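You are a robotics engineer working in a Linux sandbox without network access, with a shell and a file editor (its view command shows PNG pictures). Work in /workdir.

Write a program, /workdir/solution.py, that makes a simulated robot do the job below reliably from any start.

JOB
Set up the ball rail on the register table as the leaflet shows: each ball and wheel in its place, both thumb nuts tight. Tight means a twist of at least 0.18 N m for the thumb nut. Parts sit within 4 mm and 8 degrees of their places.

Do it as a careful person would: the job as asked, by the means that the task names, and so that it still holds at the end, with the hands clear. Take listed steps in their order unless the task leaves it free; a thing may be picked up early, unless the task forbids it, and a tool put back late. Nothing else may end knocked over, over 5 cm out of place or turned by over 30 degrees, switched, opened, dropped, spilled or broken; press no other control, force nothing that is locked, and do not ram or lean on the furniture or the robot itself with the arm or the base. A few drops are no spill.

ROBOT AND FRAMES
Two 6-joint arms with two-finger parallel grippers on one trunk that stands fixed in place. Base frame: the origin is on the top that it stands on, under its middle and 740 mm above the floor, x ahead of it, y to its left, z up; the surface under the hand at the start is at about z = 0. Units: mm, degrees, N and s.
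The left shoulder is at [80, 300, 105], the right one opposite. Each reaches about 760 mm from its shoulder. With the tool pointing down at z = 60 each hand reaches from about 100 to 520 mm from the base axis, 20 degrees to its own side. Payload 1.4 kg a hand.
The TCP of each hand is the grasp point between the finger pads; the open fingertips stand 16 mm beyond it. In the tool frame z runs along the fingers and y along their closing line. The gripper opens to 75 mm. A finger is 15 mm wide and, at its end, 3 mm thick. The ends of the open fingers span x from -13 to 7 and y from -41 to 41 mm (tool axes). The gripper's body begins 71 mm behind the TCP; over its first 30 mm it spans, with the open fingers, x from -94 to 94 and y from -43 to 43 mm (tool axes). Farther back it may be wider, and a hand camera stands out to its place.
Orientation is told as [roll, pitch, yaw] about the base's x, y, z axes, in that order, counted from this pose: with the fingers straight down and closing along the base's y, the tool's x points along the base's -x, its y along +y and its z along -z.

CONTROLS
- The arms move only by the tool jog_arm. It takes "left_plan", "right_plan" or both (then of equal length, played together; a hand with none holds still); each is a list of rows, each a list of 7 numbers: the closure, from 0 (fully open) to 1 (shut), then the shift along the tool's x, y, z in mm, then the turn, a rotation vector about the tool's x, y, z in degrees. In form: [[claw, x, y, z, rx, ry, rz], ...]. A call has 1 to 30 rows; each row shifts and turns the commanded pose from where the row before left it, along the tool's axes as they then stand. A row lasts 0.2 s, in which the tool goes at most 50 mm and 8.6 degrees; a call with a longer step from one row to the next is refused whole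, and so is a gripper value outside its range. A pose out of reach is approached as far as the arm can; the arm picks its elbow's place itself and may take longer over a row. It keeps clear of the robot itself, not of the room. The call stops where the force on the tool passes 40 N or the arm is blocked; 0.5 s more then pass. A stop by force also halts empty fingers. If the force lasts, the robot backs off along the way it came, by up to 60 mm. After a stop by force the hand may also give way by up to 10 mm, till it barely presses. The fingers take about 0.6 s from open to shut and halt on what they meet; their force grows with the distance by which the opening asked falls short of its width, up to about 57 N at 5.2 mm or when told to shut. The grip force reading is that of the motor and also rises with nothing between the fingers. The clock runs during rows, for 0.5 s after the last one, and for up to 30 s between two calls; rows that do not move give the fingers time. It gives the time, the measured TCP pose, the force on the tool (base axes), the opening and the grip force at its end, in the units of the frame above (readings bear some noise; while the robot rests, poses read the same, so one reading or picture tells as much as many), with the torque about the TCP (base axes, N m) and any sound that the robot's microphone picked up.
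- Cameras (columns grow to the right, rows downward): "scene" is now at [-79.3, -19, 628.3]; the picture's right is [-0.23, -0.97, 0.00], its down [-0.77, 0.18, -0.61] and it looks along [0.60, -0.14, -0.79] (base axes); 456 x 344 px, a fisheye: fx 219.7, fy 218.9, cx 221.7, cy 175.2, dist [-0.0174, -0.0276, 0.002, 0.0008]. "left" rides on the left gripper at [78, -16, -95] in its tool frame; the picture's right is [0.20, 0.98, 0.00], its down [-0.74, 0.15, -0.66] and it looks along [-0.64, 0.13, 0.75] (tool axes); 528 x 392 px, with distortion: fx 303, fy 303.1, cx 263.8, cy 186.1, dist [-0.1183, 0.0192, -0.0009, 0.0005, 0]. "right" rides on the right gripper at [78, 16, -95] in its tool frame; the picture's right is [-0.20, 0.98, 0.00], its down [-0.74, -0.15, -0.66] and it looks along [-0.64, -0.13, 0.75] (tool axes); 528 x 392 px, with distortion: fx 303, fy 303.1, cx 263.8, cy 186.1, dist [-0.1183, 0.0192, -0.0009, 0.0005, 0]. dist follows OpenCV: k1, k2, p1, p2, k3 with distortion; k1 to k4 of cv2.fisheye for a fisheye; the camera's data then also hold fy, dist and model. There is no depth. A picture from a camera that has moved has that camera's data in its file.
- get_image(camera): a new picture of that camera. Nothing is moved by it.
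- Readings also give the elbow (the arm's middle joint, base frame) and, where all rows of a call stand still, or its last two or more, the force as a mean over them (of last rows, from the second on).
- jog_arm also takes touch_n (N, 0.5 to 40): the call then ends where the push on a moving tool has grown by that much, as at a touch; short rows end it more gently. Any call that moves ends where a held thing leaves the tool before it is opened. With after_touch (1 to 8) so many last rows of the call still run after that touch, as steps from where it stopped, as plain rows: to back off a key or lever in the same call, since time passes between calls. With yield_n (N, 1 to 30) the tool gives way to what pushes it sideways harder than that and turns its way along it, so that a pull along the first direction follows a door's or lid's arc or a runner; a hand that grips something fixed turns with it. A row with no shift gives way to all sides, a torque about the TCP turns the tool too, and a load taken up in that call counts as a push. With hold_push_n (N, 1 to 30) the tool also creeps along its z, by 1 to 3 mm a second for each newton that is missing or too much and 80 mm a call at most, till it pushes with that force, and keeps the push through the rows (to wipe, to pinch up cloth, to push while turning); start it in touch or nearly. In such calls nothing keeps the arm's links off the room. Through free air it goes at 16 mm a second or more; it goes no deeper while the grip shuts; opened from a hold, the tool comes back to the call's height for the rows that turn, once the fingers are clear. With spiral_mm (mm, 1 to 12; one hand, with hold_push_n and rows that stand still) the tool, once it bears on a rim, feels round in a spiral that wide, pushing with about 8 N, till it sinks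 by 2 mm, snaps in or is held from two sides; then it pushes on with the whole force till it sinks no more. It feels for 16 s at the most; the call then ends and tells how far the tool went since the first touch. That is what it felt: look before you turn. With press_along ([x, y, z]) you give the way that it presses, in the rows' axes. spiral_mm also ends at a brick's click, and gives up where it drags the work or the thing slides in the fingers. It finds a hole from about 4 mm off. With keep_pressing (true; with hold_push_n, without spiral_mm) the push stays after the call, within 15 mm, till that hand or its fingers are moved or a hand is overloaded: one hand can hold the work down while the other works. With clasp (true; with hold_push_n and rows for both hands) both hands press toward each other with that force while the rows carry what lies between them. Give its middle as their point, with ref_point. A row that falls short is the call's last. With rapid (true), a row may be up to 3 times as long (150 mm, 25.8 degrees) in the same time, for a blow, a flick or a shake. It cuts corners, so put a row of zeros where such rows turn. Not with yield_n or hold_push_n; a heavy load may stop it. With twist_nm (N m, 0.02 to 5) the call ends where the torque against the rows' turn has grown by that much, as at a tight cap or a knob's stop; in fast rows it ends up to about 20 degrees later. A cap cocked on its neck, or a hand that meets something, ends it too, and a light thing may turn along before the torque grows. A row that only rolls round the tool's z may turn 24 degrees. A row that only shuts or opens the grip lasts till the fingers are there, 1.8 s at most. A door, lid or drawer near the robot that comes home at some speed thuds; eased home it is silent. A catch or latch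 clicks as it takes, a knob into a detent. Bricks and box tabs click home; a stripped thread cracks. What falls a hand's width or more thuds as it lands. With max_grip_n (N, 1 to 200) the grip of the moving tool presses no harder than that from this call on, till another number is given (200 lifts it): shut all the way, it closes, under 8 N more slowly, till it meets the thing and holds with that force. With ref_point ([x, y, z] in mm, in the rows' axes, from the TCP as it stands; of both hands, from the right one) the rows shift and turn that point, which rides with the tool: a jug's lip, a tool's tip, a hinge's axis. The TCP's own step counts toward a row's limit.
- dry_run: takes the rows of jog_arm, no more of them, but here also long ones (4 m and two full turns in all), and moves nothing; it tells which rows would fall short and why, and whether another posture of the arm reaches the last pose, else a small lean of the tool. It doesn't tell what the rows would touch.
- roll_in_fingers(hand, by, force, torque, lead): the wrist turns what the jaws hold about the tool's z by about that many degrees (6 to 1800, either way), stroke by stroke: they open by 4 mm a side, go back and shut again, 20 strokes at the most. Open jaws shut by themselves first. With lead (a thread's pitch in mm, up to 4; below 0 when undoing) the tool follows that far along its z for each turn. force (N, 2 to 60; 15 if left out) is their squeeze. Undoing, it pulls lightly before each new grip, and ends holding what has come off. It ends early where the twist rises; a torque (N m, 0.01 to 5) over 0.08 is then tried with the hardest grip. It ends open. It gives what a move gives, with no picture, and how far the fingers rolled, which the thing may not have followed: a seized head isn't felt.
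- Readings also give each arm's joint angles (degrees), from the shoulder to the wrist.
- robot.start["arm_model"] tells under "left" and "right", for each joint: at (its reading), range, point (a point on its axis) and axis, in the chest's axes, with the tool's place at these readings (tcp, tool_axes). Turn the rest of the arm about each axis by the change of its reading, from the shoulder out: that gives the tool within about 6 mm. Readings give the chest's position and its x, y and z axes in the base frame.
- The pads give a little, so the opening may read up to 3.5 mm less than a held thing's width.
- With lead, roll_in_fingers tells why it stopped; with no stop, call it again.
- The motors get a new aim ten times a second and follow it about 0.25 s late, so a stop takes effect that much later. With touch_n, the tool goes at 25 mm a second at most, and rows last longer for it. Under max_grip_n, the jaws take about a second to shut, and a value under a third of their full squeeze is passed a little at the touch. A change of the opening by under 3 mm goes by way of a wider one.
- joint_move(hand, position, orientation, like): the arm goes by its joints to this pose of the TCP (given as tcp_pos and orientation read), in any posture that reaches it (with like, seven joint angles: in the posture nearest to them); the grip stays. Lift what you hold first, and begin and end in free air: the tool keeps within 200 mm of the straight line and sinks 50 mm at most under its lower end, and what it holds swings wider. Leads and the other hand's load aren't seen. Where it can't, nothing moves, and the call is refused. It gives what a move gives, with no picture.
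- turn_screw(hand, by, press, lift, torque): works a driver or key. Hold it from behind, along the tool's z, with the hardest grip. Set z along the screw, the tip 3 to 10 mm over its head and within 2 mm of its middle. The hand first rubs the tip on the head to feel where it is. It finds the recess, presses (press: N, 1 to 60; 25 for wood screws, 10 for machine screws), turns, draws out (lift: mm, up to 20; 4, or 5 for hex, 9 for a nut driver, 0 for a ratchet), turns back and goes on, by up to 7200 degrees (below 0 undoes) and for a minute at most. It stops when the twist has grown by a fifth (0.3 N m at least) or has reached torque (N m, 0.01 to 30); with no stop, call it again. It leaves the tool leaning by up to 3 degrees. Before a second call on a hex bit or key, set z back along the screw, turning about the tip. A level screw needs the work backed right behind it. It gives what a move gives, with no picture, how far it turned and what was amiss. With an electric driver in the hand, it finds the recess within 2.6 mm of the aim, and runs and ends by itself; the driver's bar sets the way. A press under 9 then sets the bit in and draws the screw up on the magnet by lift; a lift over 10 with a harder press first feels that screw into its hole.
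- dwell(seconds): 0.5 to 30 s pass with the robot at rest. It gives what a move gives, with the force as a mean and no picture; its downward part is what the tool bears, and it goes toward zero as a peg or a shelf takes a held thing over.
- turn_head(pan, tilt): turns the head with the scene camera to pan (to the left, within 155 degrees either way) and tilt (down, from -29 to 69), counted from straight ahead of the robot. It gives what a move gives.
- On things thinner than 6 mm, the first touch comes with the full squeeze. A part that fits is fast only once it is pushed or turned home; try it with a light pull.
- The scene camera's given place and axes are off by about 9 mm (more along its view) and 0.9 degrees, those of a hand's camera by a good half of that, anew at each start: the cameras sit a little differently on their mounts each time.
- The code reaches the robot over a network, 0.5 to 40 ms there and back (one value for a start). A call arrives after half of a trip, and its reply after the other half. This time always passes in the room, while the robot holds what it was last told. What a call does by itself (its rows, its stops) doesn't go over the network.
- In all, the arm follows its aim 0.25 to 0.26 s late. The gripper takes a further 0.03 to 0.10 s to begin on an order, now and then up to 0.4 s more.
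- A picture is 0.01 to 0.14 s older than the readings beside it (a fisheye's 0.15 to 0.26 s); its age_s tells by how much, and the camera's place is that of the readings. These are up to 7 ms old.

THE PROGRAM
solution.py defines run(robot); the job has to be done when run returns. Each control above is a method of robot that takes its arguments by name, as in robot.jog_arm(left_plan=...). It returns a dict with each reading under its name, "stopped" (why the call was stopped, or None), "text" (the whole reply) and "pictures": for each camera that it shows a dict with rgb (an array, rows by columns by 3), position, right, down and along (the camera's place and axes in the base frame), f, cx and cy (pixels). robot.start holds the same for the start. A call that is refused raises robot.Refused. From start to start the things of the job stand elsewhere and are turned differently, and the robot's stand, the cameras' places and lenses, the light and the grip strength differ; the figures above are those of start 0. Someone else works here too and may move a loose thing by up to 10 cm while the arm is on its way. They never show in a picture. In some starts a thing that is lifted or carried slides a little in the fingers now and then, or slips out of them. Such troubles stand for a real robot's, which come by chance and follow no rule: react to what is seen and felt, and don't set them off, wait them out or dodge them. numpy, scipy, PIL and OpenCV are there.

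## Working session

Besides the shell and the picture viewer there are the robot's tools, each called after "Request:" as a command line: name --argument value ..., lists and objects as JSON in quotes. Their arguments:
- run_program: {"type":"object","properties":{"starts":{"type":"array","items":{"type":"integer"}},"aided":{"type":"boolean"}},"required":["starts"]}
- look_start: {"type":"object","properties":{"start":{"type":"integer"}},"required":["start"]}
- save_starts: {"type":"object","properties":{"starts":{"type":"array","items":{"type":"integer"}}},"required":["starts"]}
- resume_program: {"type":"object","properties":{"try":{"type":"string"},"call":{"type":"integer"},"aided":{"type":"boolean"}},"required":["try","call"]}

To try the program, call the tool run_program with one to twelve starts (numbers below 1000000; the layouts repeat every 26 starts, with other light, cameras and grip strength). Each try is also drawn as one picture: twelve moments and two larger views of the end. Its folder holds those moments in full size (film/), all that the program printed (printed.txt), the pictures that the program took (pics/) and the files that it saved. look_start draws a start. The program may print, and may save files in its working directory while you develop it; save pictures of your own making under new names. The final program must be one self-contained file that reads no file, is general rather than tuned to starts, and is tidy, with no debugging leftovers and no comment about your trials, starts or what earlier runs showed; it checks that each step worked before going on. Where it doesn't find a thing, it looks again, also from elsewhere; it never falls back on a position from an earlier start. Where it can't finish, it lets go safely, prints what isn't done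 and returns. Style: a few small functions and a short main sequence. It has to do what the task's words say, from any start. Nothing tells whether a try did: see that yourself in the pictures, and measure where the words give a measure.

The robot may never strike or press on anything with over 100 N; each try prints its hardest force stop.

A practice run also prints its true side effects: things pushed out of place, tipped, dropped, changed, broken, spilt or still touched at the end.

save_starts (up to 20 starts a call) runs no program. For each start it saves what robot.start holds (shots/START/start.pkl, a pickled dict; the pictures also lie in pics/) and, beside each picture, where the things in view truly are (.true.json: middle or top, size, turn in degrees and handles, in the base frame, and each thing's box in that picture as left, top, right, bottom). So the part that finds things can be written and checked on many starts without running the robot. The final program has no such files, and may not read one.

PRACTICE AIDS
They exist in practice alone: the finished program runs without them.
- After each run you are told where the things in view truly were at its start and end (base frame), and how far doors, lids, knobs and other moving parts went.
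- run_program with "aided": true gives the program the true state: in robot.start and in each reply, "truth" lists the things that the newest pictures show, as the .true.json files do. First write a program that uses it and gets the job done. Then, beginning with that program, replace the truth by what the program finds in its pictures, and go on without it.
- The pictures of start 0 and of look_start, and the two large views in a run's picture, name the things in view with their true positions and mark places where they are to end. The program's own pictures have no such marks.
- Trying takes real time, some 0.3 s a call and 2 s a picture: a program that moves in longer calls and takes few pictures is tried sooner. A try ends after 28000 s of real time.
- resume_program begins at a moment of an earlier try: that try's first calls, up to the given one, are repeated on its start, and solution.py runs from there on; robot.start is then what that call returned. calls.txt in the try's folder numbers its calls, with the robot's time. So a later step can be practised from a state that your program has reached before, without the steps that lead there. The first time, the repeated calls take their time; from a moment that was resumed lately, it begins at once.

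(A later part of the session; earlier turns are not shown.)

Request:
run_program --starts '[0,2]'

```text
start 0: the program ran to its end; ended at 1034 s after 606 calls; force stops 0; side effects: none; picture: runs/023_start0/film.png
truly, at the start (base frame, mm): ball rail middle [288.0, -379.0, 13.0], turned 4.0 degrees; keeper bar middle [285.0, 240.0, 15.0], turned 0.0 degrees; steel ball middle [147.0, 125.0, 16.0], turned -90.0 degrees; glass ball middle [147.0, 167.0, 16.0], turned -90.0 degrees; rubber wheel middle [353.0, -241.0, 22.0], turned -90.0 degrees; brush wheel middle [353.0, -161.0, 22.0], turned -90.0 degrees; thumb nut middle [349.0, 155.0, 13.0], turned -157.0 degrees; thumb nut middle [358.0, 62.0, 13.0], turned 164.0 degrees; orange ink can middle [595.0, 285.0, 46.0], turned -80.0 degrees; colour strip middle [220.0, 375.0, 14.0], turned 0.0 degrees; post nut middle [345.0, 485.0, 12.0], turned -180.0 degrees; green ink can middle [585.0, 420.0, 46.0], turned -87.0 degrees; leaflet middle [515.0, -30.0, 133.0], turned -96.0 degrees; colour strip middle [220.0, 525.0, 14.0], turned 0.0 degrees; front cover middle [220.0, 600.0, 14.0], turned 0.0 degrees
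truly, at the end (base frame, mm): ball rail middle [254.0, -39.0, 28.0], turned 90.0 degrees; keeper bar middle [255.0, -40.0, 35.0], turned -90.0 degrees; rubber wheel middle [255.0, 125.0, 34.0], turned 90.0 degrees; brush wheel middle [255.0, -205.0, 34.0], turned -90.0 degrees; thumb nut middle [255.0, 75.0, 51.0], turned 144.0 degrees; thumb nut middle [255.0, -155.0, 51.0], turned -157.0 degrees; colour strip middle [220.0, 375.0, 14.0], turned 0.0 degrees; colour strip middle [220.0, 450.0, 14.0], turned 0.0 degrees; post nut middle [345.0, 485.0, 12.0], turned -180.0 degrees; front cover middle [220.0, 600.0, 14.0], turned 0.0 degrees; green ink can middle [585.0, 420.0, 46.0], turned -87.0 degrees; orange ink can middle [595.0, 285.0, 46.0], turned -80.0 degrees; leaflet middle [515.0, -30.0, 133.0], turned -96.0 degrees
, array([244.74, 127.48,  42.18]))
Trouble: the rubber wheel does not go into its place
   [552] fit sight n=2160 share 0.54 step [-0.02  0.01 -0.03 -0.03  0.01  0.05]
   [552] fit in_place_black n=74 share 0.34 step [-1.42  1.55 -0.18 -0.16 -0.    0.5 ]
   [552] in_place ('rubber wheel', False)
   [555] fit sight n=2160 share 0.46 step [-0.24 -0.21 -0.06 -0.1   0.08  0.05]
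   [555] fit examine_black n=74 share 0.93 step [ 1.16 -0.83  0.21  0.13  0.    0.26]
   [556] choose_grip ('right', 'rubber wheel', array([ 342.83, -238.84,   22.21]), 'lean 0 roll 78')
   [558] fit sight n=2160 share 0.48 step [-0.03 -0.22 -0.23 -0.07 -0.05  0.12]
   [558] fit pick_black n=74 share 0.81 step [-1.06 -0.07  0.3   2.1  -0.    1.33]
   [566] fit look_black n=74 share 0.91 step [-1.41  0.06  0.48  0.05  0.   -0.04]
   [566] fit sight n=2160 share 0.64 step [ 0.18  0.38  0.11  0.08 -0.1   0.01]
   [570] fit look_black n=74 share 0.50 step [-1.73  0.03  2.31 -0.03 -0.    0.01]
   [570] fit sight n=2160 share 0.60 step [ 0.73  0.11  0.28  0.02 -0.06  0.03]
   [574] lower [-1.53  0.97  4.93 -0.24 -0.31 -0.02]
   [579] fit sight n=2160 share 0.62 step [ 1.13 -0.71  0.37 -0.09 -0.08 -0.09]
   [579] fit in_place_black n=74 share 0.65 step [ 0.19 -0.68 -0.12  0.04  0.    1.31]
   [579] in_place ('rubber wheel', True)
#### checkpoint 11 call 579 t=1001.6 real=1923
   [581] fit sight n=2160 share 0.59 step [ 0.29 -0.33  0.08 -0.02  0.02  0.26]
   [581] fit examine_orange n=74 share 0.79 step [ 0.65  1.87  0.21 -0.32  0.    0.26]
   [582] choose_grip ('right', 'brush wheel', array([ 342.13, -159.35,   22.21]), 'lean 0 roll 64')
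   [584] fit sight n=2160 share 0.41 step [-0.09 -0.16  0.35 -0.02  0.15 -0.16]
   [584] fit pick_orange n=74 share 0.70 step [ 0.37 -0.6  -0.15  1.49 -0.    1.3 ]
   [591] fit look_orange n=74 share 0.75 step [-1.56  0.08  1.19  0.02  0.   -0.02]
   [591] fit sight n=2160 share 0.65 step [-0.13  0.32 -0.03  0.01  0.03  0.15]
   [595] fit look_orange n=74 share 0.76 step [-0.68  0.19  1.18 -0.02  0.   -0.07]
   [595] fit sight n=2160 share 0.56 step [ 0.23 -0.01 -0.06  0.04  0.03 -0.01]
   [598] lower [-0.64  0.18  2.3   0.11  0.14  0.  ]
   [603] fit sight n=2160 share 0.57 step [ 0.24 -0.22  0.2  -0.05  0.05 -0.22]
   [603] fit in_place_orange n=74 share 0.79 step [-0.22  1.19  0.46  0.05 -0.    0.41]
   [603] in_place ('brush wheel', True)
#### checkpoint 12 call 603 t=1030.0 real=1980
#### checkpoint 13 call 606 t=1034.2 real=1985
The ball rail is set up.

start 2: the program ran to its end; ended at 897 s after 499 calls; force stops 0; side effects: none; picture: runs/023_start2/film.png
truly, at the start (base frame, mm): ball rail middle [363.0, -411.0, 13.0], turned 0.0 degrees; keeper bar middle [275.0, 240.0, 3.0], turned 14.0 degrees; steel ball middle [197.0, 75.0, 16.0], turned -90.0 degrees; glass ball middle [197.0, 117.0, 16.0], turned -90.0 degrees; plastic ball middle [197.0, 33.0, 16.0], turned -90.0 degrees; rubber wheel middle [403.0, -291.0, 22.0], turned -90.0 degrees; brush wheel middle [403.0, -211.0, 22.0], turned -90.0 degrees; thumb nut middle [416.0, 131.0, 13.0], turned -169.0 degrees; thumb nut middle [440.0, -27.0, 13.0], turned -164.0 degrees; colour strip middle [270.0, 325.0, 14.0], turned 0.0 degrees; post nut middle [395.0, 435.0, 12.0], turned -180.0 degrees; colour strip middle [270.0, 400.0, 14.0], turned 0.0 degrees; post nut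 middle [395.0, 500.0, 12.0], turned -180.0 degrees; colour strip middle [270.0, 475.0, 14.0], turned 0.0 degrees; green ink can middle [635.0, 370.0, 46.0], turned -87.0 degrees; leaflet middle [599.0, -123.0, 133.0], turned -93.0 degrees
truly, at the end (base frame, mm): ball rail middle [306.0, -90.0, 28.0], turned 90.0 degrees; keeper bar middle [305.0, -90.0, 35.0], turned -90.0 degrees; steel ball middle [305.0, -5.0, 23.0], turned -120.0 degrees; rubber wheel middle [305.0, 75.0, 34.0], turned -90.0 degrees; brush wheel middle [305.0, -255.0, 34.0], turned -90.0 degrees; thumb nut middle [305.0, 25.0, 51.0], turned 135.0 degrees; thumb nut middle [305.0, -205.0, 51.0], turned -145.0 degrees; colour strip middle [270.0, 400.0, 14.0], turned 0.0 degrees; colour strip middle [270.0, 325.0, 14.0], turned 0.0 degrees; colour strip middle [270.0, 475.0, 14.0], turned 0.0 degrees; green ink can middle [635.0, 370.0, 46.0], turned -87.0 degrees; leaflet middle [599.0, -123.0, 133.0], turned -93.0 degrees; orange ink can middle [645.0, 235.0, 46.0], turned -80.0 degrees; leaflet middle [604.0, 700.0, 133.0], turned -90.0 degrees
 checkpoint 10 call 444 t=829.3 real=1450
   [447] fit sight n=2160 share 0.53 step [-0.56  0.08 -0.15  0.03  0.09 -0.06]
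   [447] fit examine_black n=74 share 0.34 step [ 2.99  1.67 -0.01  0.07 -0.   -1.42]
   [447] fit examine_black n=74 share 0.01 step [-4.42  0.17  0.01  0.    0.    0.01]
   [447] fit examine_black n=74 share 0.26 step [-4.58 -2.04  0.09 -0.11  0.   -1.39]
   [451] fit examine_black n=74 share 0.91 step [ 0.21 -0.54  0.38  0.78  0.   -0.  ]
   [452] choose_grip ('right', 'rubber wheel', array([ 396.54, -295.79,   22.38]), 'lean 1 roll 89')
   [454] fit sight n=2160 share 0.51 step [ 0.84  0.43 -0.66  0.    0.19 -0.07]
   [454] fit pick_black n=74 share 0.77 step [-0.46  0.21  0.14  0.86 -0.    1.84]
   [461] fit look_black n=74 share 0.93 step [-1.93 -0.18  1.66  0.03  0.    0.05]
   [461] fit sight n=2160 share 0.72 step [-1.42  1.09  1.61  0.19  0.21 -0.05]
   [465] fit look_black n=74 share 0.45 step [ 1.2  -0.19 -1.06  0.04 -0.    0.05]
   [465] fit sight n=2160 share 0.58 step [ 0.38 -0.33  0.46 -0.09  0.02 -0.12]
   [468] lower [-0.53  0.27  0.28 -0.04  0.01  0.03]
   [472] fit sight n=2160 share 0.57 step [ 0.02 -0.3  -0.04 -0.08 -0.06 -0.3 ]
   [472] fit in_place_black n=74 share 0.62 step [ 0.15  0.02  0.03 -0.29  0.    0.72]
   [472] in_place ('rubber wheel', True)
#### checkpoint 11 call 472 t=864.4 real=1518
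   [474] fit sight n=2160 share 0.69 step [ 0.14  0.06  0.24  0.04 -0.07  0.04]
   [474] fit examine_orange n=74 share 0.85 step [ 0.88  3.67  0.58 -0.21 -0.   -0.38]
   [475] choose_grip ('right', 'brush wheel', array([ 396.33, -217.12,   22.58]), 'lean 0 roll 76')
   [477] fit sight n=2160 share 0.47 step [-0.17  0.81  0.06  0.1  -0.04  0.24]
   [477] fit pick_orange n=74 share 0.76 step [-0.29 -0.18  0.36  0.73  0.    1.58]
   [485] fit look_orange n=74 share 0.66 step [-0.55 -0.05  0.01  0.04  0.    0.04]
   [485] fit sight n=2160 share 0.65 step [ 0.33 -0.72  0.01 -0.11 -0.11 -0.3 ]
   [488] fit look_orange n=74 share 0.64 step [-0.43 -0.14  0.83  0.08  0.   -0.  ]
   [488] fit sight n=2160 share 0.53 step [ 0.01  0.04 -0.32 -0.04 -0.08  0.05]
   [491] lower [-0.31  0.05  1.25 -0.33  0.03 -0.24]
   [496] fit sight n=2160 share 0.58 step [-0.02 -0.71  0.17 -0.08  0.03 -0.24]
   [496] fit in_place_orange n=74 share 0.75 step [-0.25  1.39  0.77 -0.13 -0.   -0.13]
   [496] in_place ('brush wheel', True)
#### checkpoint 12 call 496 t=893.1 real=1572
#### checkpoint 13 call 499 t=896.9 real=1576
The ball rail is set up.
```

```bash
cd /workdir; grep -E "####|Trouble|!|cinch|wiggle|in_place \(|lower|choose" runs/023_start0/printed.txt | cut -c1-200
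```

```text
#### checkpoint 1 call 21 t=27.6 real=47
   [24] choose_grip ('right', 'ball rail', array([ 279.29, -374.63,    0.35]), 'lean 0 roll 23')
   [39] lower [ 0.5   0.14  0.31 -0.28  0.16 -0.18]
   [43] in_place ('ball rail', True)
#### checkpoint 2 call 43 t=59.5 real=114
   [47] choose_grip ('left', 'steel ball', array([137.6, 125.7,  16. ]), 'lean 0 roll 0')
   [63] in_place ('steel ball', True)
   [65] in_place ('steel ball', False)
   [73] choose_grip ('right', 'steel ball', array([ 135.23, -184.32,   16.  ]), 'lean 0 roll -30')
   [88] in_place ('steel ball', True)
#### checkpoint 3 call 88 t=118.8 real=218
   [95] choose_grip ('right', 'glass ball', array([ 136.31, -268.46,   16.  ]), 'lean 20 roll -32')
   [112] in_place ('glass ball', False)
   [114] in_place ('glass ball', True)
   [120] choose_grip ('left', 'glass ball', array([136.76, 169.95,  16.  ]), 'lean 0 roll 15')
   [137] in_place ('glass ball', True)
#### checkpoint 4 call 137 t=182.9 real=328
   [143] choose_grip ('right', 'plastic ball', array([ 137.24, -227.13,   16.  ]), 'lean 20 roll -16')
   [160] in_place ('plastic ball', False)
   [162] in_place ('plastic ball', False)
   [164] in_place ('plastic ball', True)
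   [167] choose_grip ('right', 'plastic ball', array([ 137.71, -143.18,   16.  ]), 'lean 0 roll 0')
   [182] in_place ('plastic ball', False)
   [184] in_place ('plastic ball', True)
   [188] choose_grip ('left', 'plastic ball', array([137.1,  84.2,  16. ]), 'lean 0 roll 0')
   [204] in_place ('plastic ball', True)
#### checkpoint 5 call 204 t=266.1 real=477
   [207] choose_grip ('left', 'keeper bar', array([274.33, 241.95,  12.89]), 'lean 1 roll 15')
   [223] lower [ 0.91  0.73  0.56  0.03 -0.5   0.28]
   [227] in_place ('keeper bar', True)
#### checkpoint 6 call 227 t=298.0 real=533
   [230] choose_grip ('left', 'thumb nut', array([338.88, 157.03,   0.01]), 'lean 0 roll -0')
   [245] lower [-0.51 -0.    1.22 -0.01 -0.05 -0.1 ]
   [250] in_place ('thumb nut', True)
#### checkpoint 7 call 250 t=322.1 real=579
   [301] ! stopped in row 24 (left hand): the torque grew by the amount asked; the commanded pose is now the measured one
   [306] cinch (True, 0.05, array([0.12, 0.14, 0.52]))
   [310] in_place ('thumb nut', True)
#### checkpoint 8 call 310 t=514.4 real=936
   [318] ! right hand out of reach, approached as far as the arm can: row 7 (row 7: the arm would meet the robot's body; short by 9.0 mm and 4.0 degrees)
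   [320] ! right hand out of reach, approached as far as the arm can: row 8 (row 8: the arm would meet the robot's body; short by 5.0 mm and 2.0 degrees)
   [346] choose_grip ('right', 'thumb nut', array([348.22,  62.74,   0.07]), 'lean 0 roll -90')
   [361] wiggle (2.5, array([ 246.85, -151.45,   50.36]))
   [367] lower [-1.24  0.22  0.63  0.06  0.08  0.18]
   [371] in_place ('thumb nut', True)
#### checkpoint 9 call 371 t=588.9 real=1068
   [421] ! stopped in row 23 (right hand): the torque grew by the amount asked; the commanded pose is now the measured one
   [428] cinch (True, 0.05, array([-0.12,  0.11,  0.48]))
   [432] in_place ('thumb nut', True)
#### checkpoint 10 call 432 t=784.3 real=1420
   [440] choose_grip ('right', 'rubber wheel', array([ 342.54, -238.68,   22.01]), 'lean 0 roll 78')
   [458] wiggle (2.5, array([243.94, 127.55,  50.35]))
   [464] wiggle (3.5, array([244.75, 129.75,  47.19]))
   [471] wiggle (5, array([247.4 , 129.67,  45.46]))
   [478] wiggle (5, array([245.77, 128.35,  45.4 ]))
Trouble: the rubber wheel does not go into its place
   [492] in_place ('rubber wheel', False)
   [496] choose_grip ('right', 'rubber wheel', array([ 342.89, -238.86,   22.2 ]), 'lean 0 roll 78')
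   [514] wiggle (2.5, array([245.21, 128.02,  40.81]))
   [522] wiggle (3.5, array([245.55, 128.03,  42.34]))
   [531] wiggle (5, array([245.59, 127.63,  41.27]))
   [538] wiggle (5, array([244.74, 127.48,  42.18]))
Trouble: the rubber wheel does not go into its place
   [552] in_place ('rubber wheel', False)
   [556] choose_grip ('right', 'rubber wheel', array([ 342.83, -238.84,   22.21]), 'lean 0 roll 78')
   [574] lower [-1.53  0.97  4.93 -0.24 -0.31 -0.02]
   [579] in_place ('rubber wheel', True)
#### checkpoint 11 call 579 t=1001.6 real=1923
   [582] choose_grip ('right', 'brush wheel', array([ 342.13, -159.35,   22.21]), 'lean 0 roll 64')
   [598] lower [-0.64  0.18  2.3   0.11  0.14  0.  ]
   [603] in_place ('brush wheel', True)
#### checkpoint 12 call 603 t=1030.0 real=1980
#### checkpoint 13 call 606 t=1034.2 real=1985
```

```bash
cd /workdir; grep -E "####|Trouble|!|cinch|wiggle|in_place \(|lower|choose" runs/023_start2/printed.txt | cut -c1-200
```

```text
#### checkpoint 1 call 21 t=26.6 real=44
   [24] choose_grip ('right', 'ball rail', array([ 357.1 , -417.29,   -0.44]), 'lean 1 roll 21')
   [44] lower [-0.39 -1.11  0.08 -0.44 -0.15 -0.28]
   [48] in_place ('ball rail', True)
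#### checkpoint 2 call 48 t=63.9 real=117
   [52] choose_grip ('left', 'steel ball', array([191.63,  68.43,  16.  ]), 'lean 0 roll 0')
   [68] in_place ('steel ball', True)
   [70] in_place ('steel ball', False)
   [78] choose_grip ('right', 'steel ball', array([ 190., -242.,   16.]), 'lean 0 roll 75')
   [93] in_place ('steel ball', True)
#### checkpoint 3 call 93 t=123.2 real=217
   [96] choose_grip ('right', 'glass ball', array([ 190.85, -326.83,   16.  ]), 'lean 0 roll -60')
   [112] in_place ('glass ball', False)
   [114] in_place ('glass ball', True)
   [118] choose_grip ('left', 'glass ball', array([191.11, 111.56,  16.  ]), 'lean 0 roll 0')
   [133] in_place ('glass ball', True)
#### checkpoint 4 call 133 t=179.7 real=320
   [136] choose_grip ('left', 'plastic ball', array([190.5 ,  27.84,  16.  ]), 'lean 0 roll 0')
   [153] in_place ('plastic ball', True)
   [155] in_place ('plastic ball', False)
   [157] in_place ('plastic ball', False)
   [164] choose_grip ('right', 'plastic ball', array([ 191.12, -285.07,   16.  ]), 'lean 0 roll -15')
   [179] in_place ('plastic ball', False)
   [181] in_place ('plastic ball', True)
   [184] choose_grip ('right', 'plastic ball', array([ 190.5 , -200.97,   16.  ]), 'lean 0 roll 60')
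   [199] in_place ('plastic ball', True)
#### checkpoint 5 call 199 t=262.9 real=466
   [203] choose_grip ('left', 'keeper bar', array([270.25, 232.29,  -2.13]), 'lean 1 roll 32')
   [217] ! left hand out of reach, approached as far as the arm can: row 3 (row 3: joint 4 at its end (1 is at the shoulder); short by 24.0 mm and 0.0 degrees)
   [218] ! left hand out of reach, approached as far as the arm can: row 3 (row 3: joint 4 at its end (1 is at the shoulder); short by 11.0 mm and 0.0 degrees)
   [219] ! left hand out of reach, approached as far as the arm can: row 1 (row 1: joint 4 at its end (1 is at the shoulder); short by 8.0 mm and 0.0 degrees)
   [221] ! left hand out of reach, approached as far as the arm can: row 1 (row 1: joint 4 at its end (1 is at the shoulder); short by 7.0 mm and 0.0 degrees)
   [222] ! left hand out of reach, approached as far as the arm can: row 7 (row 7: joint 4 at its end (1 is at the shoulder); short by 4.0 mm and 0.0 degrees)
   [223] wiggle (2.5, array([298.81, -88.84,  50.03]))
   [224] ! left hand out of reach, approached as far as the arm can: row 1 (row 1: joint 4 at its end (1 is at the shoulder); short by 4.0 mm and 1.0 degrees)
   [225] ! left hand out of reach, approached as far as the arm can: row 1 (row 1: joint 4 at its end (1 is at the shoulder); short by 4.0 mm and 1.0 degrees)
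   [227] ! left hand out of reach, approached as far as the arm can: row 2 (row 2: joint 4 at its end (1 is at the shoulder); short by 6.0 mm and 1.0 degrees)
   [229] ! left hand out of reach, approached as far as the arm can: row 24 (row 24: joint 4 at its end (1 is at the shoulder); short by 5.0 mm and 0.0 degrees)
   [229] wiggle (3.5, array([297.92, -98.14,  41.59]))
   [230] lower [ 2.45 -1.38  9.25  0.72 -1.44  0.62]
   [235] in_place ('keeper bar', True)
#### checkpoint 6 call 235 t=316.0 real=559
   [246] choose_grip ('left', 'thumb nut', array([409.48, 124.89,  -0.14]), 'lean 0 roll -0')
   [259] lower [-0.33 -0.48 -0.48 -0.12 -0.14 -0.08]
   [263] in_place ('thumb nut', True)
#### checkpoint 7 call 263 t=359.8 real=626
   [315] ! stopped in row 24 (left hand): the torque grew by the amount asked; the commanded pose is now the measured one
   [320] cinch (True, np.float64(0.07), array([0.56, 0.3 , 0.5 ]))
   [324] in_place ('thumb nut', True)
#### checkpoint 8 call 324 t=555.2 real=989
   [332] ! right hand out of reach, approached as far as the arm can: row 7 (row 7: the arm would meet the robot's body; short by 14.0 mm and 7.0 degrees)
   [334] ! right hand out of reach, approached as far as the arm can: row 9 (row 9: the arm would meet the robot's body; short by 16.0 mm and 8.0 degrees)
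   [356] choose_grip ('right', 'thumb nut', array([433.81, -33.34,   0.05]), 'lean 0 roll -75')
   [372] wiggle (2.5, array([ 299.53, -210.5 ,   50.18]))
   [378] lower [-1.29  0.82  0.6  -0.1   0.54  0.3 ]
   [382] in_place ('thumb nut', True)
#### checkpoint 9 call 382 t=626.8 real=1108
   [433] ! stopped in row 24 (right hand): the torque grew by the amount asked; the commanded pose is now the measured one
   [440] cinch (True, 0.05, array([-0.22,  0.14,  0.55]))
   [444] in_place ('thumb nut', True)
#### checkpoint 10 call 444 t=829.3 real=1450
   [452] choose_grip ('right', 'rubber wheel', array([ 396.54, -295.79,   22.38]), 'lean 1 roll 89')
   [468] lower [-0.53  0.27  0.28 -0.04  0.01  0.03]
   [472] in_place ('rubber wheel', True)
#### checkpoint 11 call 472 t=864.4 real=1518
   [475] choose_grip ('right', 'brush wheel', array([ 396.33, -217.12,   22.58]), 'lean 0 roll 76')
   [491] lower [-0.31  0.05  1.25 -0.33  0.03 -0.24]
   [496] in_place ('brush wheel', True)
#### checkpoint 12 call 496 t=893.1 real=1572
#### checkpoint 13 call 499 t=896.9 real=1576
```

View /workdir/runs/023_start0/film.png

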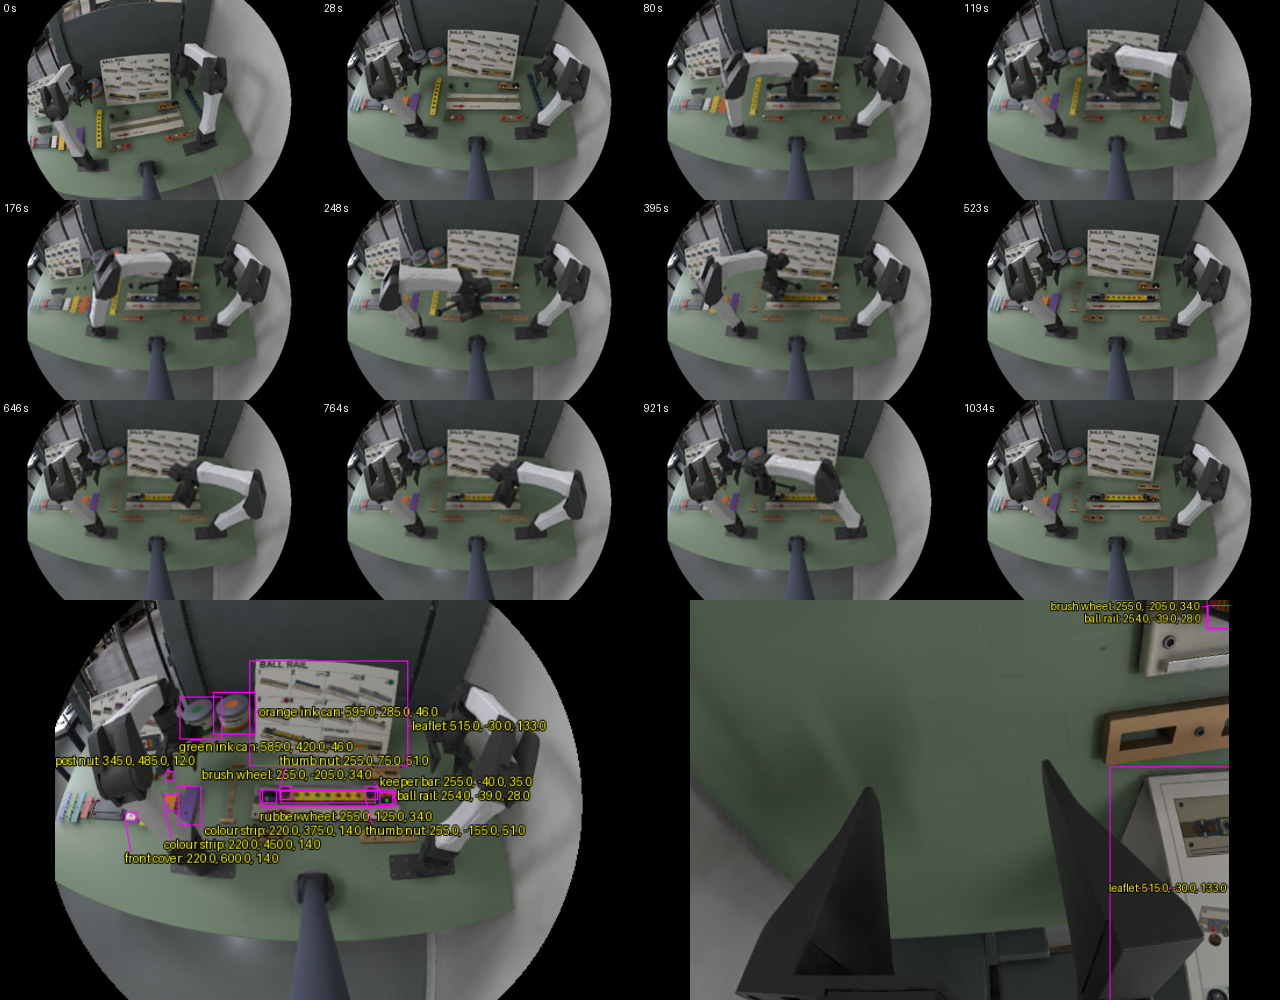

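```bash
cd /workdir; sed -n '/checkpoint 10/,/checkpoint 11/p' runs/023_start0/printed.txt | cut -c1-200; grep -E "^\[4[4-9][0-9]\]|^\[5[0-7][0-9]\]" runs/023_start0/moves.txt | cut -c1-220; ls runs/023_start0 | grep -E "^f(449|45|46|47)"
```

```text
#### checkpoint 10 call 432 t=784.3 real=1420
   [435] fit sight n=2160 share 0.54 step [-0.19 -0.06 -0.23  0.   -0.04  0.16]
   [435] fit examine_black n=74 share 0.37 step [-7.55 -0.88  0.02  0.09  0.   -0.33]
   [435] fit examine_black n=74 share 0.01 step [-0.17  0.09 -0.    0.   -0.    0.01]
   [435] fit examine_black n=74 share 0.38 step [-7.8  -2.53  0.11  0.22  0.   -0.51]
   [439] fit sight n=2160 share 0.44 step [ 0.55  1.58  0.73  0.12  0.06 -0.12]
   [439] fit examine_black n=74 share 0.91 step [ 1.32 -0.54  0.01 -0.07 -0.    0.33]
   [440] choose_grip ('right', 'rubber wheel', array([ 342.54, -238.68,   22.01]), 'lean 0 roll 78')
   [442] fit sight n=2160 share 0.47 step [0.05 0.   0.12 0.1  0.11 0.24]
   [442] fit pick_black n=74 share 0.81 step [-1.15 -0.21  0.6   1.9  -0.    1.18]
   [450] fit look_black n=74 share 0.93 step [-1.24 -0.08  0.51  0.03  0.    0.04]
   [450] fit sight n=2160 share 0.63 step [-1.55  1.59  1.18  0.23  0.01  0.06]
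   [454] fit look_black n=74 share 0.51 step [-4.05 -0.25  5.21  0.03 -0.    0.09]
   [454] fit sight n=2160 share 0.60 step [ 0.64 -0.91  0.52  0.02 -0.08  0.03]
   [458] wiggle (2.5, array([243.94, 127.55,  50.35]))
   [461] fit look_black n=74 share 0.55 step [ 1.56 -0.39 -2.14  0.04 -0.    0.14]
   [461] fit sight n=2160 share 0.56 step [-0.4  -0.48 -0.93  0.   -0.03  0.04]
   [464] wiggle (3.5, array([244.75, 129.75,  47.19]))
   [467] fit look_black n=74 share 0.58 step [ 1.26 -0.33 -1.58  0.04 -0.    0.09]
   [467] fit sight n=2160 share 0.55 step [-0.13 -0.57 -0.69 -0.   -0.08  0.  ]
   [471] wiggle (5, array([247.4 , 129.67,  45.46]))
   [474] fit look_black n=74 share 0.59 step [-0.17 -0.14  0.32  0.02 -0.    0.04]
   [474] fit sight n=2160 share 0.58 step [ 0.09 -1.07 -0.95 -0.07 -0.11  0.05]
   [478] wiggle (5, array([245.77, 128.35,  45.4 ]))
Trouble: the rubber wheel does not go into its place
   [492] fit sight n=2160 share 0.54 step [-0.78 -0.16 -0.14 -0.01  0.11  0.05]
   [492] fit in_place_black n=74 share 0.34 step [-6.32 -5.96  0.13  0.4   0.   -2.58]
   [492] in_place ('rubber wheel', False)
   [495] fit sight n=2160 share 0.44 step [-0.09 -0.96 -0.27 -0.15  0.1  -0.09]
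   [495] fit examine_black n=74 share 0.91 step [ 1.14 -0.89  0.2   0.11 -0.    0.11]
   [496] choose_grip ('right', 'rubber wheel', array([ 342.89, -238.86,   22.2 ]), 'lean 0 roll 78')
   [498] fit sight n=2160 share 0.49 step [-0.14 -0.03  0.22  0.01  0.07  0.07]
   [498] fit pick_black n=74 share 0.82 step [-0.61 -0.09  0.54  2.18 -0.    1.15]
   [506] fit look_black n=74 share 0.96 step [-1.23 -0.15  0.61  0.    0.    0.08]
   [506] fit sight n=2160 share 0.61 step [-0.73 -0.21 -0.09 -0.05  0.01  0.12]
   [510] fit look_black n=74 share 0.36 step [ 2.37 -0.08  2.06 -0.   -0.    0.03]
   [510] fit sight n=2160 share 0.57 step [ 0.83  0.38  0.72  0.03 -0.02 -0.01]
   [514] wiggle (2.5, array([245.21, 128.02,  40.81]))
   [517] fit look_black n=74 share 0.36 step [ 0.58 -0.14  1.75  0.02 -0.    0.04]
   [517] fit sight n=2160 share 0.60 step [-0.06  0.69  0.89 -0.01  0.04  0.14]
   [522] wiggle (3.5, array([245.55, 128.03,  42.34]))
   [526] fit look_black n=74 share 0.30 step [ 0.11  0.02 -0.64  0.    0.   -0.01]
   [526] fit sight n=2160 share 0.61 step [-0.1   0.07  0.44 -0.01  0.03  0.09]
   [531] wiggle (5, array([245.59, 127.63,  41.27]))
   [534] fit look_black n=74 share 0.38 step [-0.26  0.    1.25 -0.   -0.   -0.  ]
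   [534] fit sight n=2160 share 0.61 step [ 0.43 -0.06  0.48 -0.01 -0.01  0.06]
   [538] wiggle (5, array([244.74, 127.48,  42.18]))
Trouble: the rubber wheel does not go into its place
   [552] fit sight n=2160 share 0.54 step [-0.02  0.01 -0.03 -0.03  0.01  0.05]
   [552] fit in_place_black n=74 share 0.34 step [-1.42  1.55 -0.18 -0.16 -0.    0.5 ]
   [552] in_place ('rubber wheel', False)
   [555] fit sight n=2160 share 0.46 step [-0.24 -0.21 -0.06 -0.1   0.08  0.05]
   [555] fit examine_black n=74 share 0.93 step [ 1.16 -0.83  0.21  0.13  0.    0.26]
   [556] choose_grip ('right', 'rubber wheel', array([ 342.83, -238.84,   22.21]), 'lean 0 roll 78')
   [558] fit sight n=2160 share 0.48 step [-0.03 -0.22 -0.23 -0.07 -0.05  0.12]
   [558] fit pick_black n=74 share 0.81 step [-1.06 -0.07  0.3   2.1  -0.    1.33]
   [566] fit look_black n=74 share 0.91 step [-1.41  0.06  0.48  0.05  0.   -0.04]
   [566] fit sight n=2160 share 0.64 step [ 0.18  0.38  0.11  0.08 -0.1   0.01]
   [570] fit look_black n=74 share 0.50 step [-1.73  0.03  2.31 -0.03 -0.    0.01]
   [570] fit sight n=2160 share 0.60 step [ 0.73  0.11  0.28  0.02 -0.06  0.03]
   [574] lower [-1.53  0.97  4.93 -0.24 -0.31 -0.02]
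   [579] fit sight n=2160 share 0.62 step [ 1.13 -0.71  0.37 -0.09 -0.08 -0.09]
   [579] fit in_place_black n=74 share 0.65 step [ 0.19 -0.68 -0.12  0.04  0.    1.31]
   [579] in_place ('rubber wheel', True)
#### checkpoint 11 call 579 t=1001.6 real=1923
[441] r travel<pick goal [ 342.5 -238.7   81. ] [-0. -0. 90.] miss [-1.8 -1.5 -0.2  0.3  0.2  0.3] F [ 0.8 -0.5  1.2] w 74.9
[444] r move<pick goal [ 344.2 -239.8   66.6] [ 1.  1. 92.] miss [-1.  -1.1 -2.8 -0.1  0.6 -0.2] F [-0.3  1.1  1. ] w 25.6
[445] r settle<move goal [ 344.2 -239.8   66.6] [ 1.  1. 92.] miss [ 0.5  0.5  0.8  0.1  0.  -0.1] F [-1.6 -0.2  0.2] w 25.6
[446] r move<pick goal [ 343.5 -239.8   46.6] [ 1.  1. 92.] miss [-1.  -0.4 -0.1  0.1 -0.1 -0.1] F [-0.8 -0.7  0.4] w 25.6
[448] r move<pick goal [ 343.9 -239.2   69.1] [ 2.  2. 91.] miss [ 0.4  0.5  3.1  0.1 -0.3  0. ] F [ 0.3 -0.1 -2.1] w 13.3
[449] r travel<carry goal [245.  123.7 124.3] [  9. -12.  90.] miss [-0.9  0.8 -3.4 -0.4  0.1  0.2] F [-4.  -9.3 -4.4] w 13.3
[451] r move<put_wheel goal [244.9 124.9  88.8] [ 8. -8. 90.] miss [-2.2 -0.2 -1.5 -0.   0.3  0.2] F [2.5 5.4 2.3] w 13.3
[452] r settle<move goal [244.9 124.9  88.8] [ 8. -8. 90.] miss [ 0.9 -0.5  4.2  0.5 -0.2 -0.3] F [ 0.5 -0.1  0.2] w 13.3
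[453] r move<lower goal [244.9 124.9  69.3] [ 8. -8. 90.] miss [ 0.7  0.1  0.1  0.3 -0.   0. ] F [2.5 4.8 0.4] w 13.3
[455] r settle<lower goal [244.6 129.   64.1] [ 8. -8. 90.] miss [ 0.   0.3 -3.8 -0.3  0.2 -0.1] F [1.6 4.3 2.4] w 13.3
[456] r settle<lower goal [244.6 129.   64.1] [ 8. -8. 90.] miss [-0.6  0.8 -2.9 -0.4  0.1  0.3] F [-1.6 -5.1  0.5] w 13.3
[457] r lower<g goal [244.6 129.   50.1] [ 8. -8. 90.] miss [  1.1   0.3 -16.6  -1.1   0.5   0.1] F [1.2 0.7 7.4] w 13.3
[459] r move<lower goal [244.6 129.   64.1] [ 8. -8. 90.] miss [ 0.2 -0.3 -2.1 -0.4  0.1 -0. ] F [0.  0.1 8. ] w 13.3
[460] r settle<move goal [244.6 129.   64.1] [ 8. -8. 90.] miss [ 0.5 -0.5 -1.9  0.1  0.  -0.2] F [-2.9 -6.1  5.3] w 13.3
[462] r settle<lower goal [244.2 127.4  66.2] [ 8. -8. 89.] miss [-0.6 -1.9 -0.7 -0.6  0.2 -0.1] F [ 2.6  4.9 10.2] w 13.3
[463] r lower<g goal [244.2 127.4  52.2] [ 8. -8. 89.] miss [ -0.   -1.8 -14.2  -1.5   0.6  -0.1] F [ 1.7  4.1 14. ] w 13.3
[465] r move<lower goal [244.2 127.4  66.2] [ 8. -8. 89.] miss [-0.7 -1.9  0.1 -0.8  0.1  0.1] F [ 1.5  3.1 10.8] w 13.3
[466] r settle<move goal [244.2 127.4  66.2] [ 8. -8. 89.] miss [-0.2 -2.   0.1 -0.5  0.1  0.1] F [ 2.4  4.5 13.6] w 13.3
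[468] r settle<lower goal [243.9 126.2  67.8] [ 8. -8. 89.] miss [-1.5 -2.9  1.5 -0.5  0.   0.1] F [-0.1 -1.3 12. ] w 13.3
[469] r lower<g goal [243.9 126.2  53.8] [ 8. -8. 89.] miss [ -1.   -2.6 -12.   -1.5   0.4   0.2] F [ 0.6  1.6 16.1] w 13.3
[472] r move<lower goal [243.9 126.2  67.8] [ 8. -8. 89.] miss [-1.9 -2.1  2.2 -0.5  0.4  0. ] F [-0.6 -1.2 12.9] w 13.3
[473] r settle<move goal [243.9 126.2  67.8] [ 8. -8. 89.] miss [-0.9 -2.3  1.9 -0.2  0.3  0.2] F [-1.3 -2.2 11. ] w 13.3
[475] r settle<lower goal [243.8 126.3  67.5] [ 8. -8. 89.] miss [-1.8 -1.9  1.2 -0.3  0.1  0.2] F [ 1.4  2.7 13.9] w 13.3
[476] r lower<g goal [243.8 126.3  53.5] [ 8. -8. 89.] miss [ -1.2  -1.6 -12.4  -1.5   0.7   0.1] F [ 1.6  4.8 17.1] w 13.3
[479] r travel<carry goal [ 342.2 -240.5  122.3] [ 9. -6. 91.] miss [ 5.9  7.4  4.9  8.9 -4.1  0.5] F [-3.2 -0.5 -1.9] w 13.3
[480] r move<set_down goal [ 342.2 -240.5   57.6] [ 9. -6. 91.] miss [-0.9  2.8 -1.3  0.   0.2  0.1] F [1.5 0.8 1. ] w 13.3
[481] r settle<move goal [ 342.2 -240.5   57.6] [ 9. -6. 91.] miss [-0.5  1.5 -0.7  0.1  0.2 -0. ] F [-1.5 -0.9 -0.7] w 13.3
[482] r move<set_down goal [ 342.2 -240.5   41.6] [ 9. -6. 91.] miss [ -1.5  -0.6 -12.3   0.    0.7   0.1] F [2.5 0.  9.6] w 13.3
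[483] r settle<move goal [ 342.2 -240.5   41.6] [ 9. -6. 91.] miss [ -1.5  -0.3 -11.6  -0.1   1.3   0. ] F [ 1.1 -0.8 16.5] w 13.3
[485] r move<let_go goal [ 344.9 -254.    68.3] [ 7. -5. 90.] miss [ 4.3 -8.3  7.4 -1.9 -1.4 -0.8] F [-1.9  0.2 -2.3] w 24.5
[486] r settle<move goal [ 344.9 -254.    68.3] [ 7. -5. 90.] miss [-1.5 -1.3 -0.7 -0.8 -0.3 -0.1] F [3.2 1.8 0.6] w 24.5
[488] r travel<park goal [ 290. -370.  115.] [0. 0. 0.] miss [-1.9  0.3  0.7  0.1  0.5 -0.2] F [2.5 0.  1.4] w 74.9
[491] l travel<look_at goal [230.4 140.7 100. ] [  0.   0. -43.] miss [ 2.1  2.5 -0.7  0.  -0.6  0.1] F [-1.4  1.8 -1.9] w 74.9
[493] l travel<park goal [290. 370. 115.] [0. 0. 0.] miss [ 0.8  0.7 -0.9  0.1  0.1 -0.3] F [-0.3  0.1  0.5] w 74.9
[494] r travel<look_at goal [ 316.6 -234.9  100. ] [ 0.  0. 14.] miss [-1.3  2.8 -1.  -0.  -0.2  0.3] F [-2.3  0.  -1.6] w 74.9
[497] r travel<pick goal [ 343.  -238.9   81.2] [ 0.  0. 90.] miss [ 2.6 -1.1 -0.9  0.  -0.2  0.1] F [-0.8 -1.3  0.2] w 74.9
[500] r move<pick goal [ 344.7 -239.4   66.7] [ 2.  2. 91.] miss [ 1.4  0.3 -0.3  0.3  0.1 -0.1] F [2.3 0.8 0.5] w 26.3
[501] r move<pick goal [ 343.9 -239.5   46.7] [ 2.  2. 91.] miss [-1.7 -0.9 -2.  -0.3  0.1  0. ] F [-0.2  1.4  1.5] w 26.3
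[502] r settle<move goal [ 343.9 -239.5   46.7] [ 2.  2. 91.] miss [ 0.8  0.5  2.3  0.1 -0.1  0. ] F [ 0.2 -0.7  0.3] w 26.3
[504] r move<pick goal [ 343.3 -239.8   68.5] [ 2.  2. 91.] miss [ 0.9 -0.1  3.2  0.1 -0.3 -0.1] F [ 0.3  0.5 -2.2] w 13.3
[505] r travel<carry goal [245.  122.9 123.3] [  9. -12.  90.] miss [-2.4  2.4 -3.7 -0.  -0.2 -0. ] F [-3.5 -9.9 -5.6] w 13.3
[507] r move<put_wheel goal [244.8 124.1  87.7] [ 8. -8. 90.] miss [-0.4 -1.1  0.1  0.1  0.2 -0.1] F [-4.4 -8.9 -2.9] w 13.3
[508] r move<lower goal [244.8 124.1  68.2] [ 8. -8. 90.] miss [ 1.2 -0.6  2.9  0.5 -0.1  0.1] F [2.5 2.9 1. ] w 13.3
[509] r settle<move goal [244.8 124.1  68.2] [ 8. -8. 90.] miss [ 0.5 -0.1  2.3  0.2 -0.1  0.2] F [1.  2.8 0.6] w 13.3
[511] r settle<lower goal [244.8 121.7  66.2] [ 8. -8. 90.] miss [-0.2 -0.6 -1.3 -0.2  0.2 -0.4] F [0.3 1.7 0.2] w 13.3
[512] r settle<lower goal [244.8 121.7  66.2] [ 8. -8. 90.] miss [-0.2  0.2  0.7 -0.1  0.1  0. ] F [ 0.8  2.7 -0.3] w 13.3
[513] r lower<g goal [244.8 121.7  52.2] [ 8. -8. 90.] miss [ 0.1 -0.7 -7.3 -0.6  0.3  0. ] F [1.3 3.2 2.5] w 13.3
[515] r move<lower goal [244.8 121.7  66.2] [ 8. -8. 90.] miss [-0.6 -0.8  4.3 -0.1 -0.2  0.1] F [-1.8 -3.8 -1.4] w 13.3
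[516] r settle<move goal [244.8 121.7  66.2] [ 8. -8. 90.] miss [-0.1 -0.9  3.7 -0.  -0.  -0.3] F [ 0.6  0.7 -0.8] w 13.3
[518] r settle<lower goal [244.6 121.2  64.4] [ 8. -8. 90.] miss [-0.1 -0.8  0.7  0.1  0.1 -0.3] F [-1.4 -1.5 -0.7] w 13.3
[519] r settle<lower goal [244.6 121.2  64.4] [ 8. -8. 90.] miss [-0.8  1.1 -1.2  0.4 -0.1  0.3] F [-3.6 -7.7 -3.2] w 13.3
[520] r settle<lower goal [244.6 121.2  64.4] [ 8. -8. 90.] miss [ 1.   0.9 -2.1  0.2  0.   0.1] F [ 0.5  1.4 -1. ] w 13.3
[521] r lower<g goal [244.6 121.2  50.4] [ 8. -8. 90.] miss [-0.2 -0.8 -8.6 -0.8  0.4 -0.2] F [1.7 2.2 2.6] w 13.3
[523] r move<lower goal [244.6 121.2  64.4] [ 8. -8. 90.] miss [-0.6 -0.7  5.6 -0.1 -0.  -0.1] F [-3.  -4.2 -2. ] w 13.3
[524] r settle<move goal [244.6 121.2  64.4] [ 8. -8. 90.] miss [ 0.1 -0.9  1.8  0.1 -0.1 -0. ] F [-1.1 -3.2 -1.6] w 13.3
[525] r settle<move goal [244.6 121.2  64.4] [ 8. -8. 90.] miss [ 0.5 -0.5  1.   0.1 -0.1 -0. ] F [ 0.9 -1.1 -0.5] w 13.3
[527] r settle<lower goal [244.6 121.   65.1] [ 8. -8. 90.] miss [-0.3 -0.2  1.1  0.1 -0.1  0.1] F [-0.2  0.3 -0.4] w 13.3
[528] r settle<lower goal [244.6 121.   65.1] [ 8. -8. 90.] miss [-0.2 -0.1  0.9  0.1 -0.1  0.1] F [-0.2  0.1 -1.2] w 13.3
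[529] r lower<g goal [244.6 121.   51.1] [ 8. -8. 90.] miss [-0.5 -0.7 -7.7 -0.3  0.2  0.1] F [0.8 2.9 1.1] w 13.3
[532] r move<lower goal [244.6 121.   65.1] [ 8. -8. 90.] miss [-0.2 -0.8  4.5  0.4 -0.2  0.2] F [-2.  -2.1 -2.6] w 13.3
[533] r settle<move goal [244.6 121.   65.1] [ 8. -8. 90.] miss [-0.5 -0.8  3.2  0.3 -0.1  0.1] F [ 1.5  5.2 -0.3] w 13.3
[535] r settle<lower goal [244.6 121.3  63.8] [ 8. -8. 90.] miss [-0.3 -0.6  2.1  0.3 -0.1  0.1] F [ 1.5  2.6 -0.6] w 13.3
[536] r lower<g goal [244.6 121.3  49.8] [ 8. -8. 90.] miss [ 0.1  0.2 -8.9 -1.   0.4  0.1] F [1.6 4.  2.3] w 13.3
[539] r travel<carry goal [ 343.4 -245.2  118.7] [10. -6. 91.] miss [ 3.   4.2 -7.8  1.6 -0.6  0.5] F [-3.4 -0.3 -2.2] w 13.3
[540] r move<set_down goal [ 343.4 -245.2   54. ] [10. -6. 91.] miss [-1.2  0.9 -2.   0.2  0.4 -0.2] F [-2.4 -0.5 -0.4] w 13.3
[541] r settle<move goal [ 343.4 -245.2   54. ] [10. -6. 91.] miss [ 0.   0.7  0.7  0.2  0.1 -0.1] F [ 0.7 -0.6  0.7] w 13.3
[542] r move<set_down goal [ 343.4 -245.2   38. ] [10. -6. 91.] miss [-0.7 -1.3 -5.2 -0.5  0.2 -0.1] F [0.5 0.7 3.3] w 13.3
[543] r settle<move goal [ 343.4 -245.2   38. ] [10. -6. 91.] miss [-0.7 -1.7 -5.  -0.3  0.3 -0. ] F [-0.2 -0.5  6.6] w 13.3
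[545] r move<let_go goal [ 345.  -250.4   74.5] [10. -6. 91.] miss [ 3.   1.  10.9  0.4 -1.5 -0. ] F [-0.1  0.8 -1.4] w 24.5
[546] r settle<move goal [ 345.  -250.4   74.5] [10. -6. 91.] miss [-1.  -0.6 -1.6  0.1  0.1 -0.2] F [ 0.2 -0.4 -2.8] w 24.5
[548] r travel<park goal [ 290. -370.  115.] [0. 0. 0.] miss [-0.4 -0.8  0.7 -0.5  0.3 -0.2] F [-0.5 -0.2 -1.3] w 74.9
[551] l travel<look_at goal [230.4 140.7 100. ] [  0.   0. -43.] miss [-0.1  1.6 -1.3  0.3  0.1  0.1] F [-2.1  2.1  0. ] w 74.9
[553] l travel<park goal [290. 370. 115.] [0. 0. 0.] miss [ 1.4 -0.1  1.9 -0.1 -0.  -0.3] F [-2.1 -0.3 -1.3] w 74.9
[554] r travel<look_at goal [ 316.6 -234.9  100. ] [ 0.  0. 14.] miss [-0.1  0.4 -1.6  0.  -0.1  0.1] F [-2.2 -0.8 -0.4] w 74.9
[557] r travel<pick goal [ 343.  -238.8   81.2] [ 0.  0. 90.] miss [ 0.   0.7 -0.2  0.2  0.1  0.3] F [1.3 1.  1.7] w 74.9
[560] r move<pick goal [ 344.6 -239.9   66.5] [ 2.  2. 92.] miss [-0.2 -1.4 -0.2  0.   0.  -0.3] F [-4.3 -0.6 -0.7] w 25.9
[561] r move<pick goal [ 343.8 -239.9   46.5] [ 2.  2. 92.] miss [-1.3  0.1 -1.8 -0.1  0.3  0.2] F [0.  0.6 0.7] w 25.9
[562] r settle<move goal [ 343.8 -239.9   46.5] [ 2.  2. 92.] miss [-0.7  0.4  0.7  0.  -0.2  0. ] F [-0.6 -0.4  2. ] w 25.9
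[564] r move<pick goal [ 344.5 -240.2   69.1] [ 2.  2. 92.] miss [ 1.6  0.3  4.2  0.2 -0.6  0.3] F [-2.1 -0.3 -1.8] w 13.3
[565] r travel<carry goal [245.  122.8 124.2] [  9. -12.  90.] miss [ 0.   0.3 -4.8 -0.3  0.3 -0.3] F [-4.  -8.7 -4.6] w 13.3
[567] r move<put_wheel goal [245.  124.2  88.8] [ 8. -8. 90.] miss [-0.3  0.8  0.4  0.1  0.   0.1] F [-4.7 -9.  -3.4] w 13.3
[568] r move<lower goal [245.  124.2  69.3] [ 8. -8. 90.] miss [ 1.6  0.3  2.8  0.5 -0.2  0.1] F [4.2 8.6 2.5] w 13.3
[569] r settle<move goal [245.  124.2  69.3] [ 8. -8. 90.] miss [-0.6 -0.3 -1.1 -0.1  0.   0.2] F [-1.6 -1.  -2. ] w 13.3
[571] r settle<lower goal [245.1 125.9  67. ] [ 8. -8. 90.] miss [-0.9  0.1 -2.3 -0.4  0.2 -0.2] F [-2.7 -6.3 -2.5] w 13.3
[572] r settle<lower goal [245.1 125.9  67. ] [ 8. -8. 90.] miss [-0.5  0.2  0.1  0.1  0.1  0. ] F [-1.3 -3.2 -0.6] w 13.3
[573] r lower<g goal [245.1 125.9  53. ] [ 8. -8. 90.] miss [ 0.9  1.5 -5.7  0.2  0.1  0. ] F [1.3 2.  4.4] w 13.3
[574] r lower<g goal [244.2 124.4  51.5] [ 8. -8. 90.] miss [ 0.1  0.2 -6.9 -0.5  0.1  0. ] F [1.5 2.6 6. ] w 13.3
[576] r move<let_go goal [246.6 118.7  92.7] [ 8. -9. 90.] miss [ 0.1  0.6 15.3  0.9 -0.4  0.1] F [-3.7 -6.  -3.7] w 24.5
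[577] r settle<move goal [246.6 118.7  92.7] [ 8. -9. 90.] miss [ 1.1 -1.  -1.2  0.  -0.2 -0. ] F [-3.5 -6.  -2. ] w 24.5
[578] r travel<look_at goal [187.2  -6.5 100. ] [ 0.  0. 67.] miss [ 0.8 -2.3  0.  -0.3 -0.1 -0.4] F [2.1 6.4 2.5] w 74.9
f450_173_look_black.jpg
f450_174_sight.jpg
f454_175_look_black.jpg
f454_176_sight.jpg
f461_177_look_black.jpg
f461_178_sight.jpg
f467_179_look_black.jpg
f467_180_sight.jpg
f474_181_look_black.jpg
f474_182_sight.jpg
```

```bash
cd /workdir; R=runs/023_start0; python3 mont.py v/a.png 2 0.85 0 $R/f450_173_look_black.jpg $R/f454_175_look_black.jpg $R/f510*look_black.jpg $R/f517*look_black.jpg; cat mont.py
```

```text
import sys,cv2,numpy as np
# usage: mont.py out cols scale flip files...
out,cols,sc,flip=sys.argv[1],int(sys.argv[2]),float(sys.argv[3]),int(sys.argv[4])
ims=[]
for f in sys.argv[5:]:
    im=cv2.imread(f)
    if flip and 'scene' not in f: im=im[::-1,::-1].copy()
    im=cv2.resize(im,None,fx=sc,fy=sc,interpolation=cv2.INTER_CUBIC if sc>=1 else cv2.INTER_AREA)
    cv2.putText(im,f.split('/')[-1][:-4] if 'shots' not in f else f.split('/')[1],(3,14),0,0.5,(0,255,255),1)
    ims.append(im)
H=max(i.shape[0] for i in ims);W=max(i.shape[1] for i in ims)
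rows=(len(ims)+cols-1)//cols
M=np.zeros((rows*H,cols*W,3),np.uint8)
for k,i in enumerate(ims): M[k//cols*H:k//cols*H+i.shape[0],k%cols*W:k%cols*W+i.shape[1]]=i
cv2.imwrite(out,M)
```

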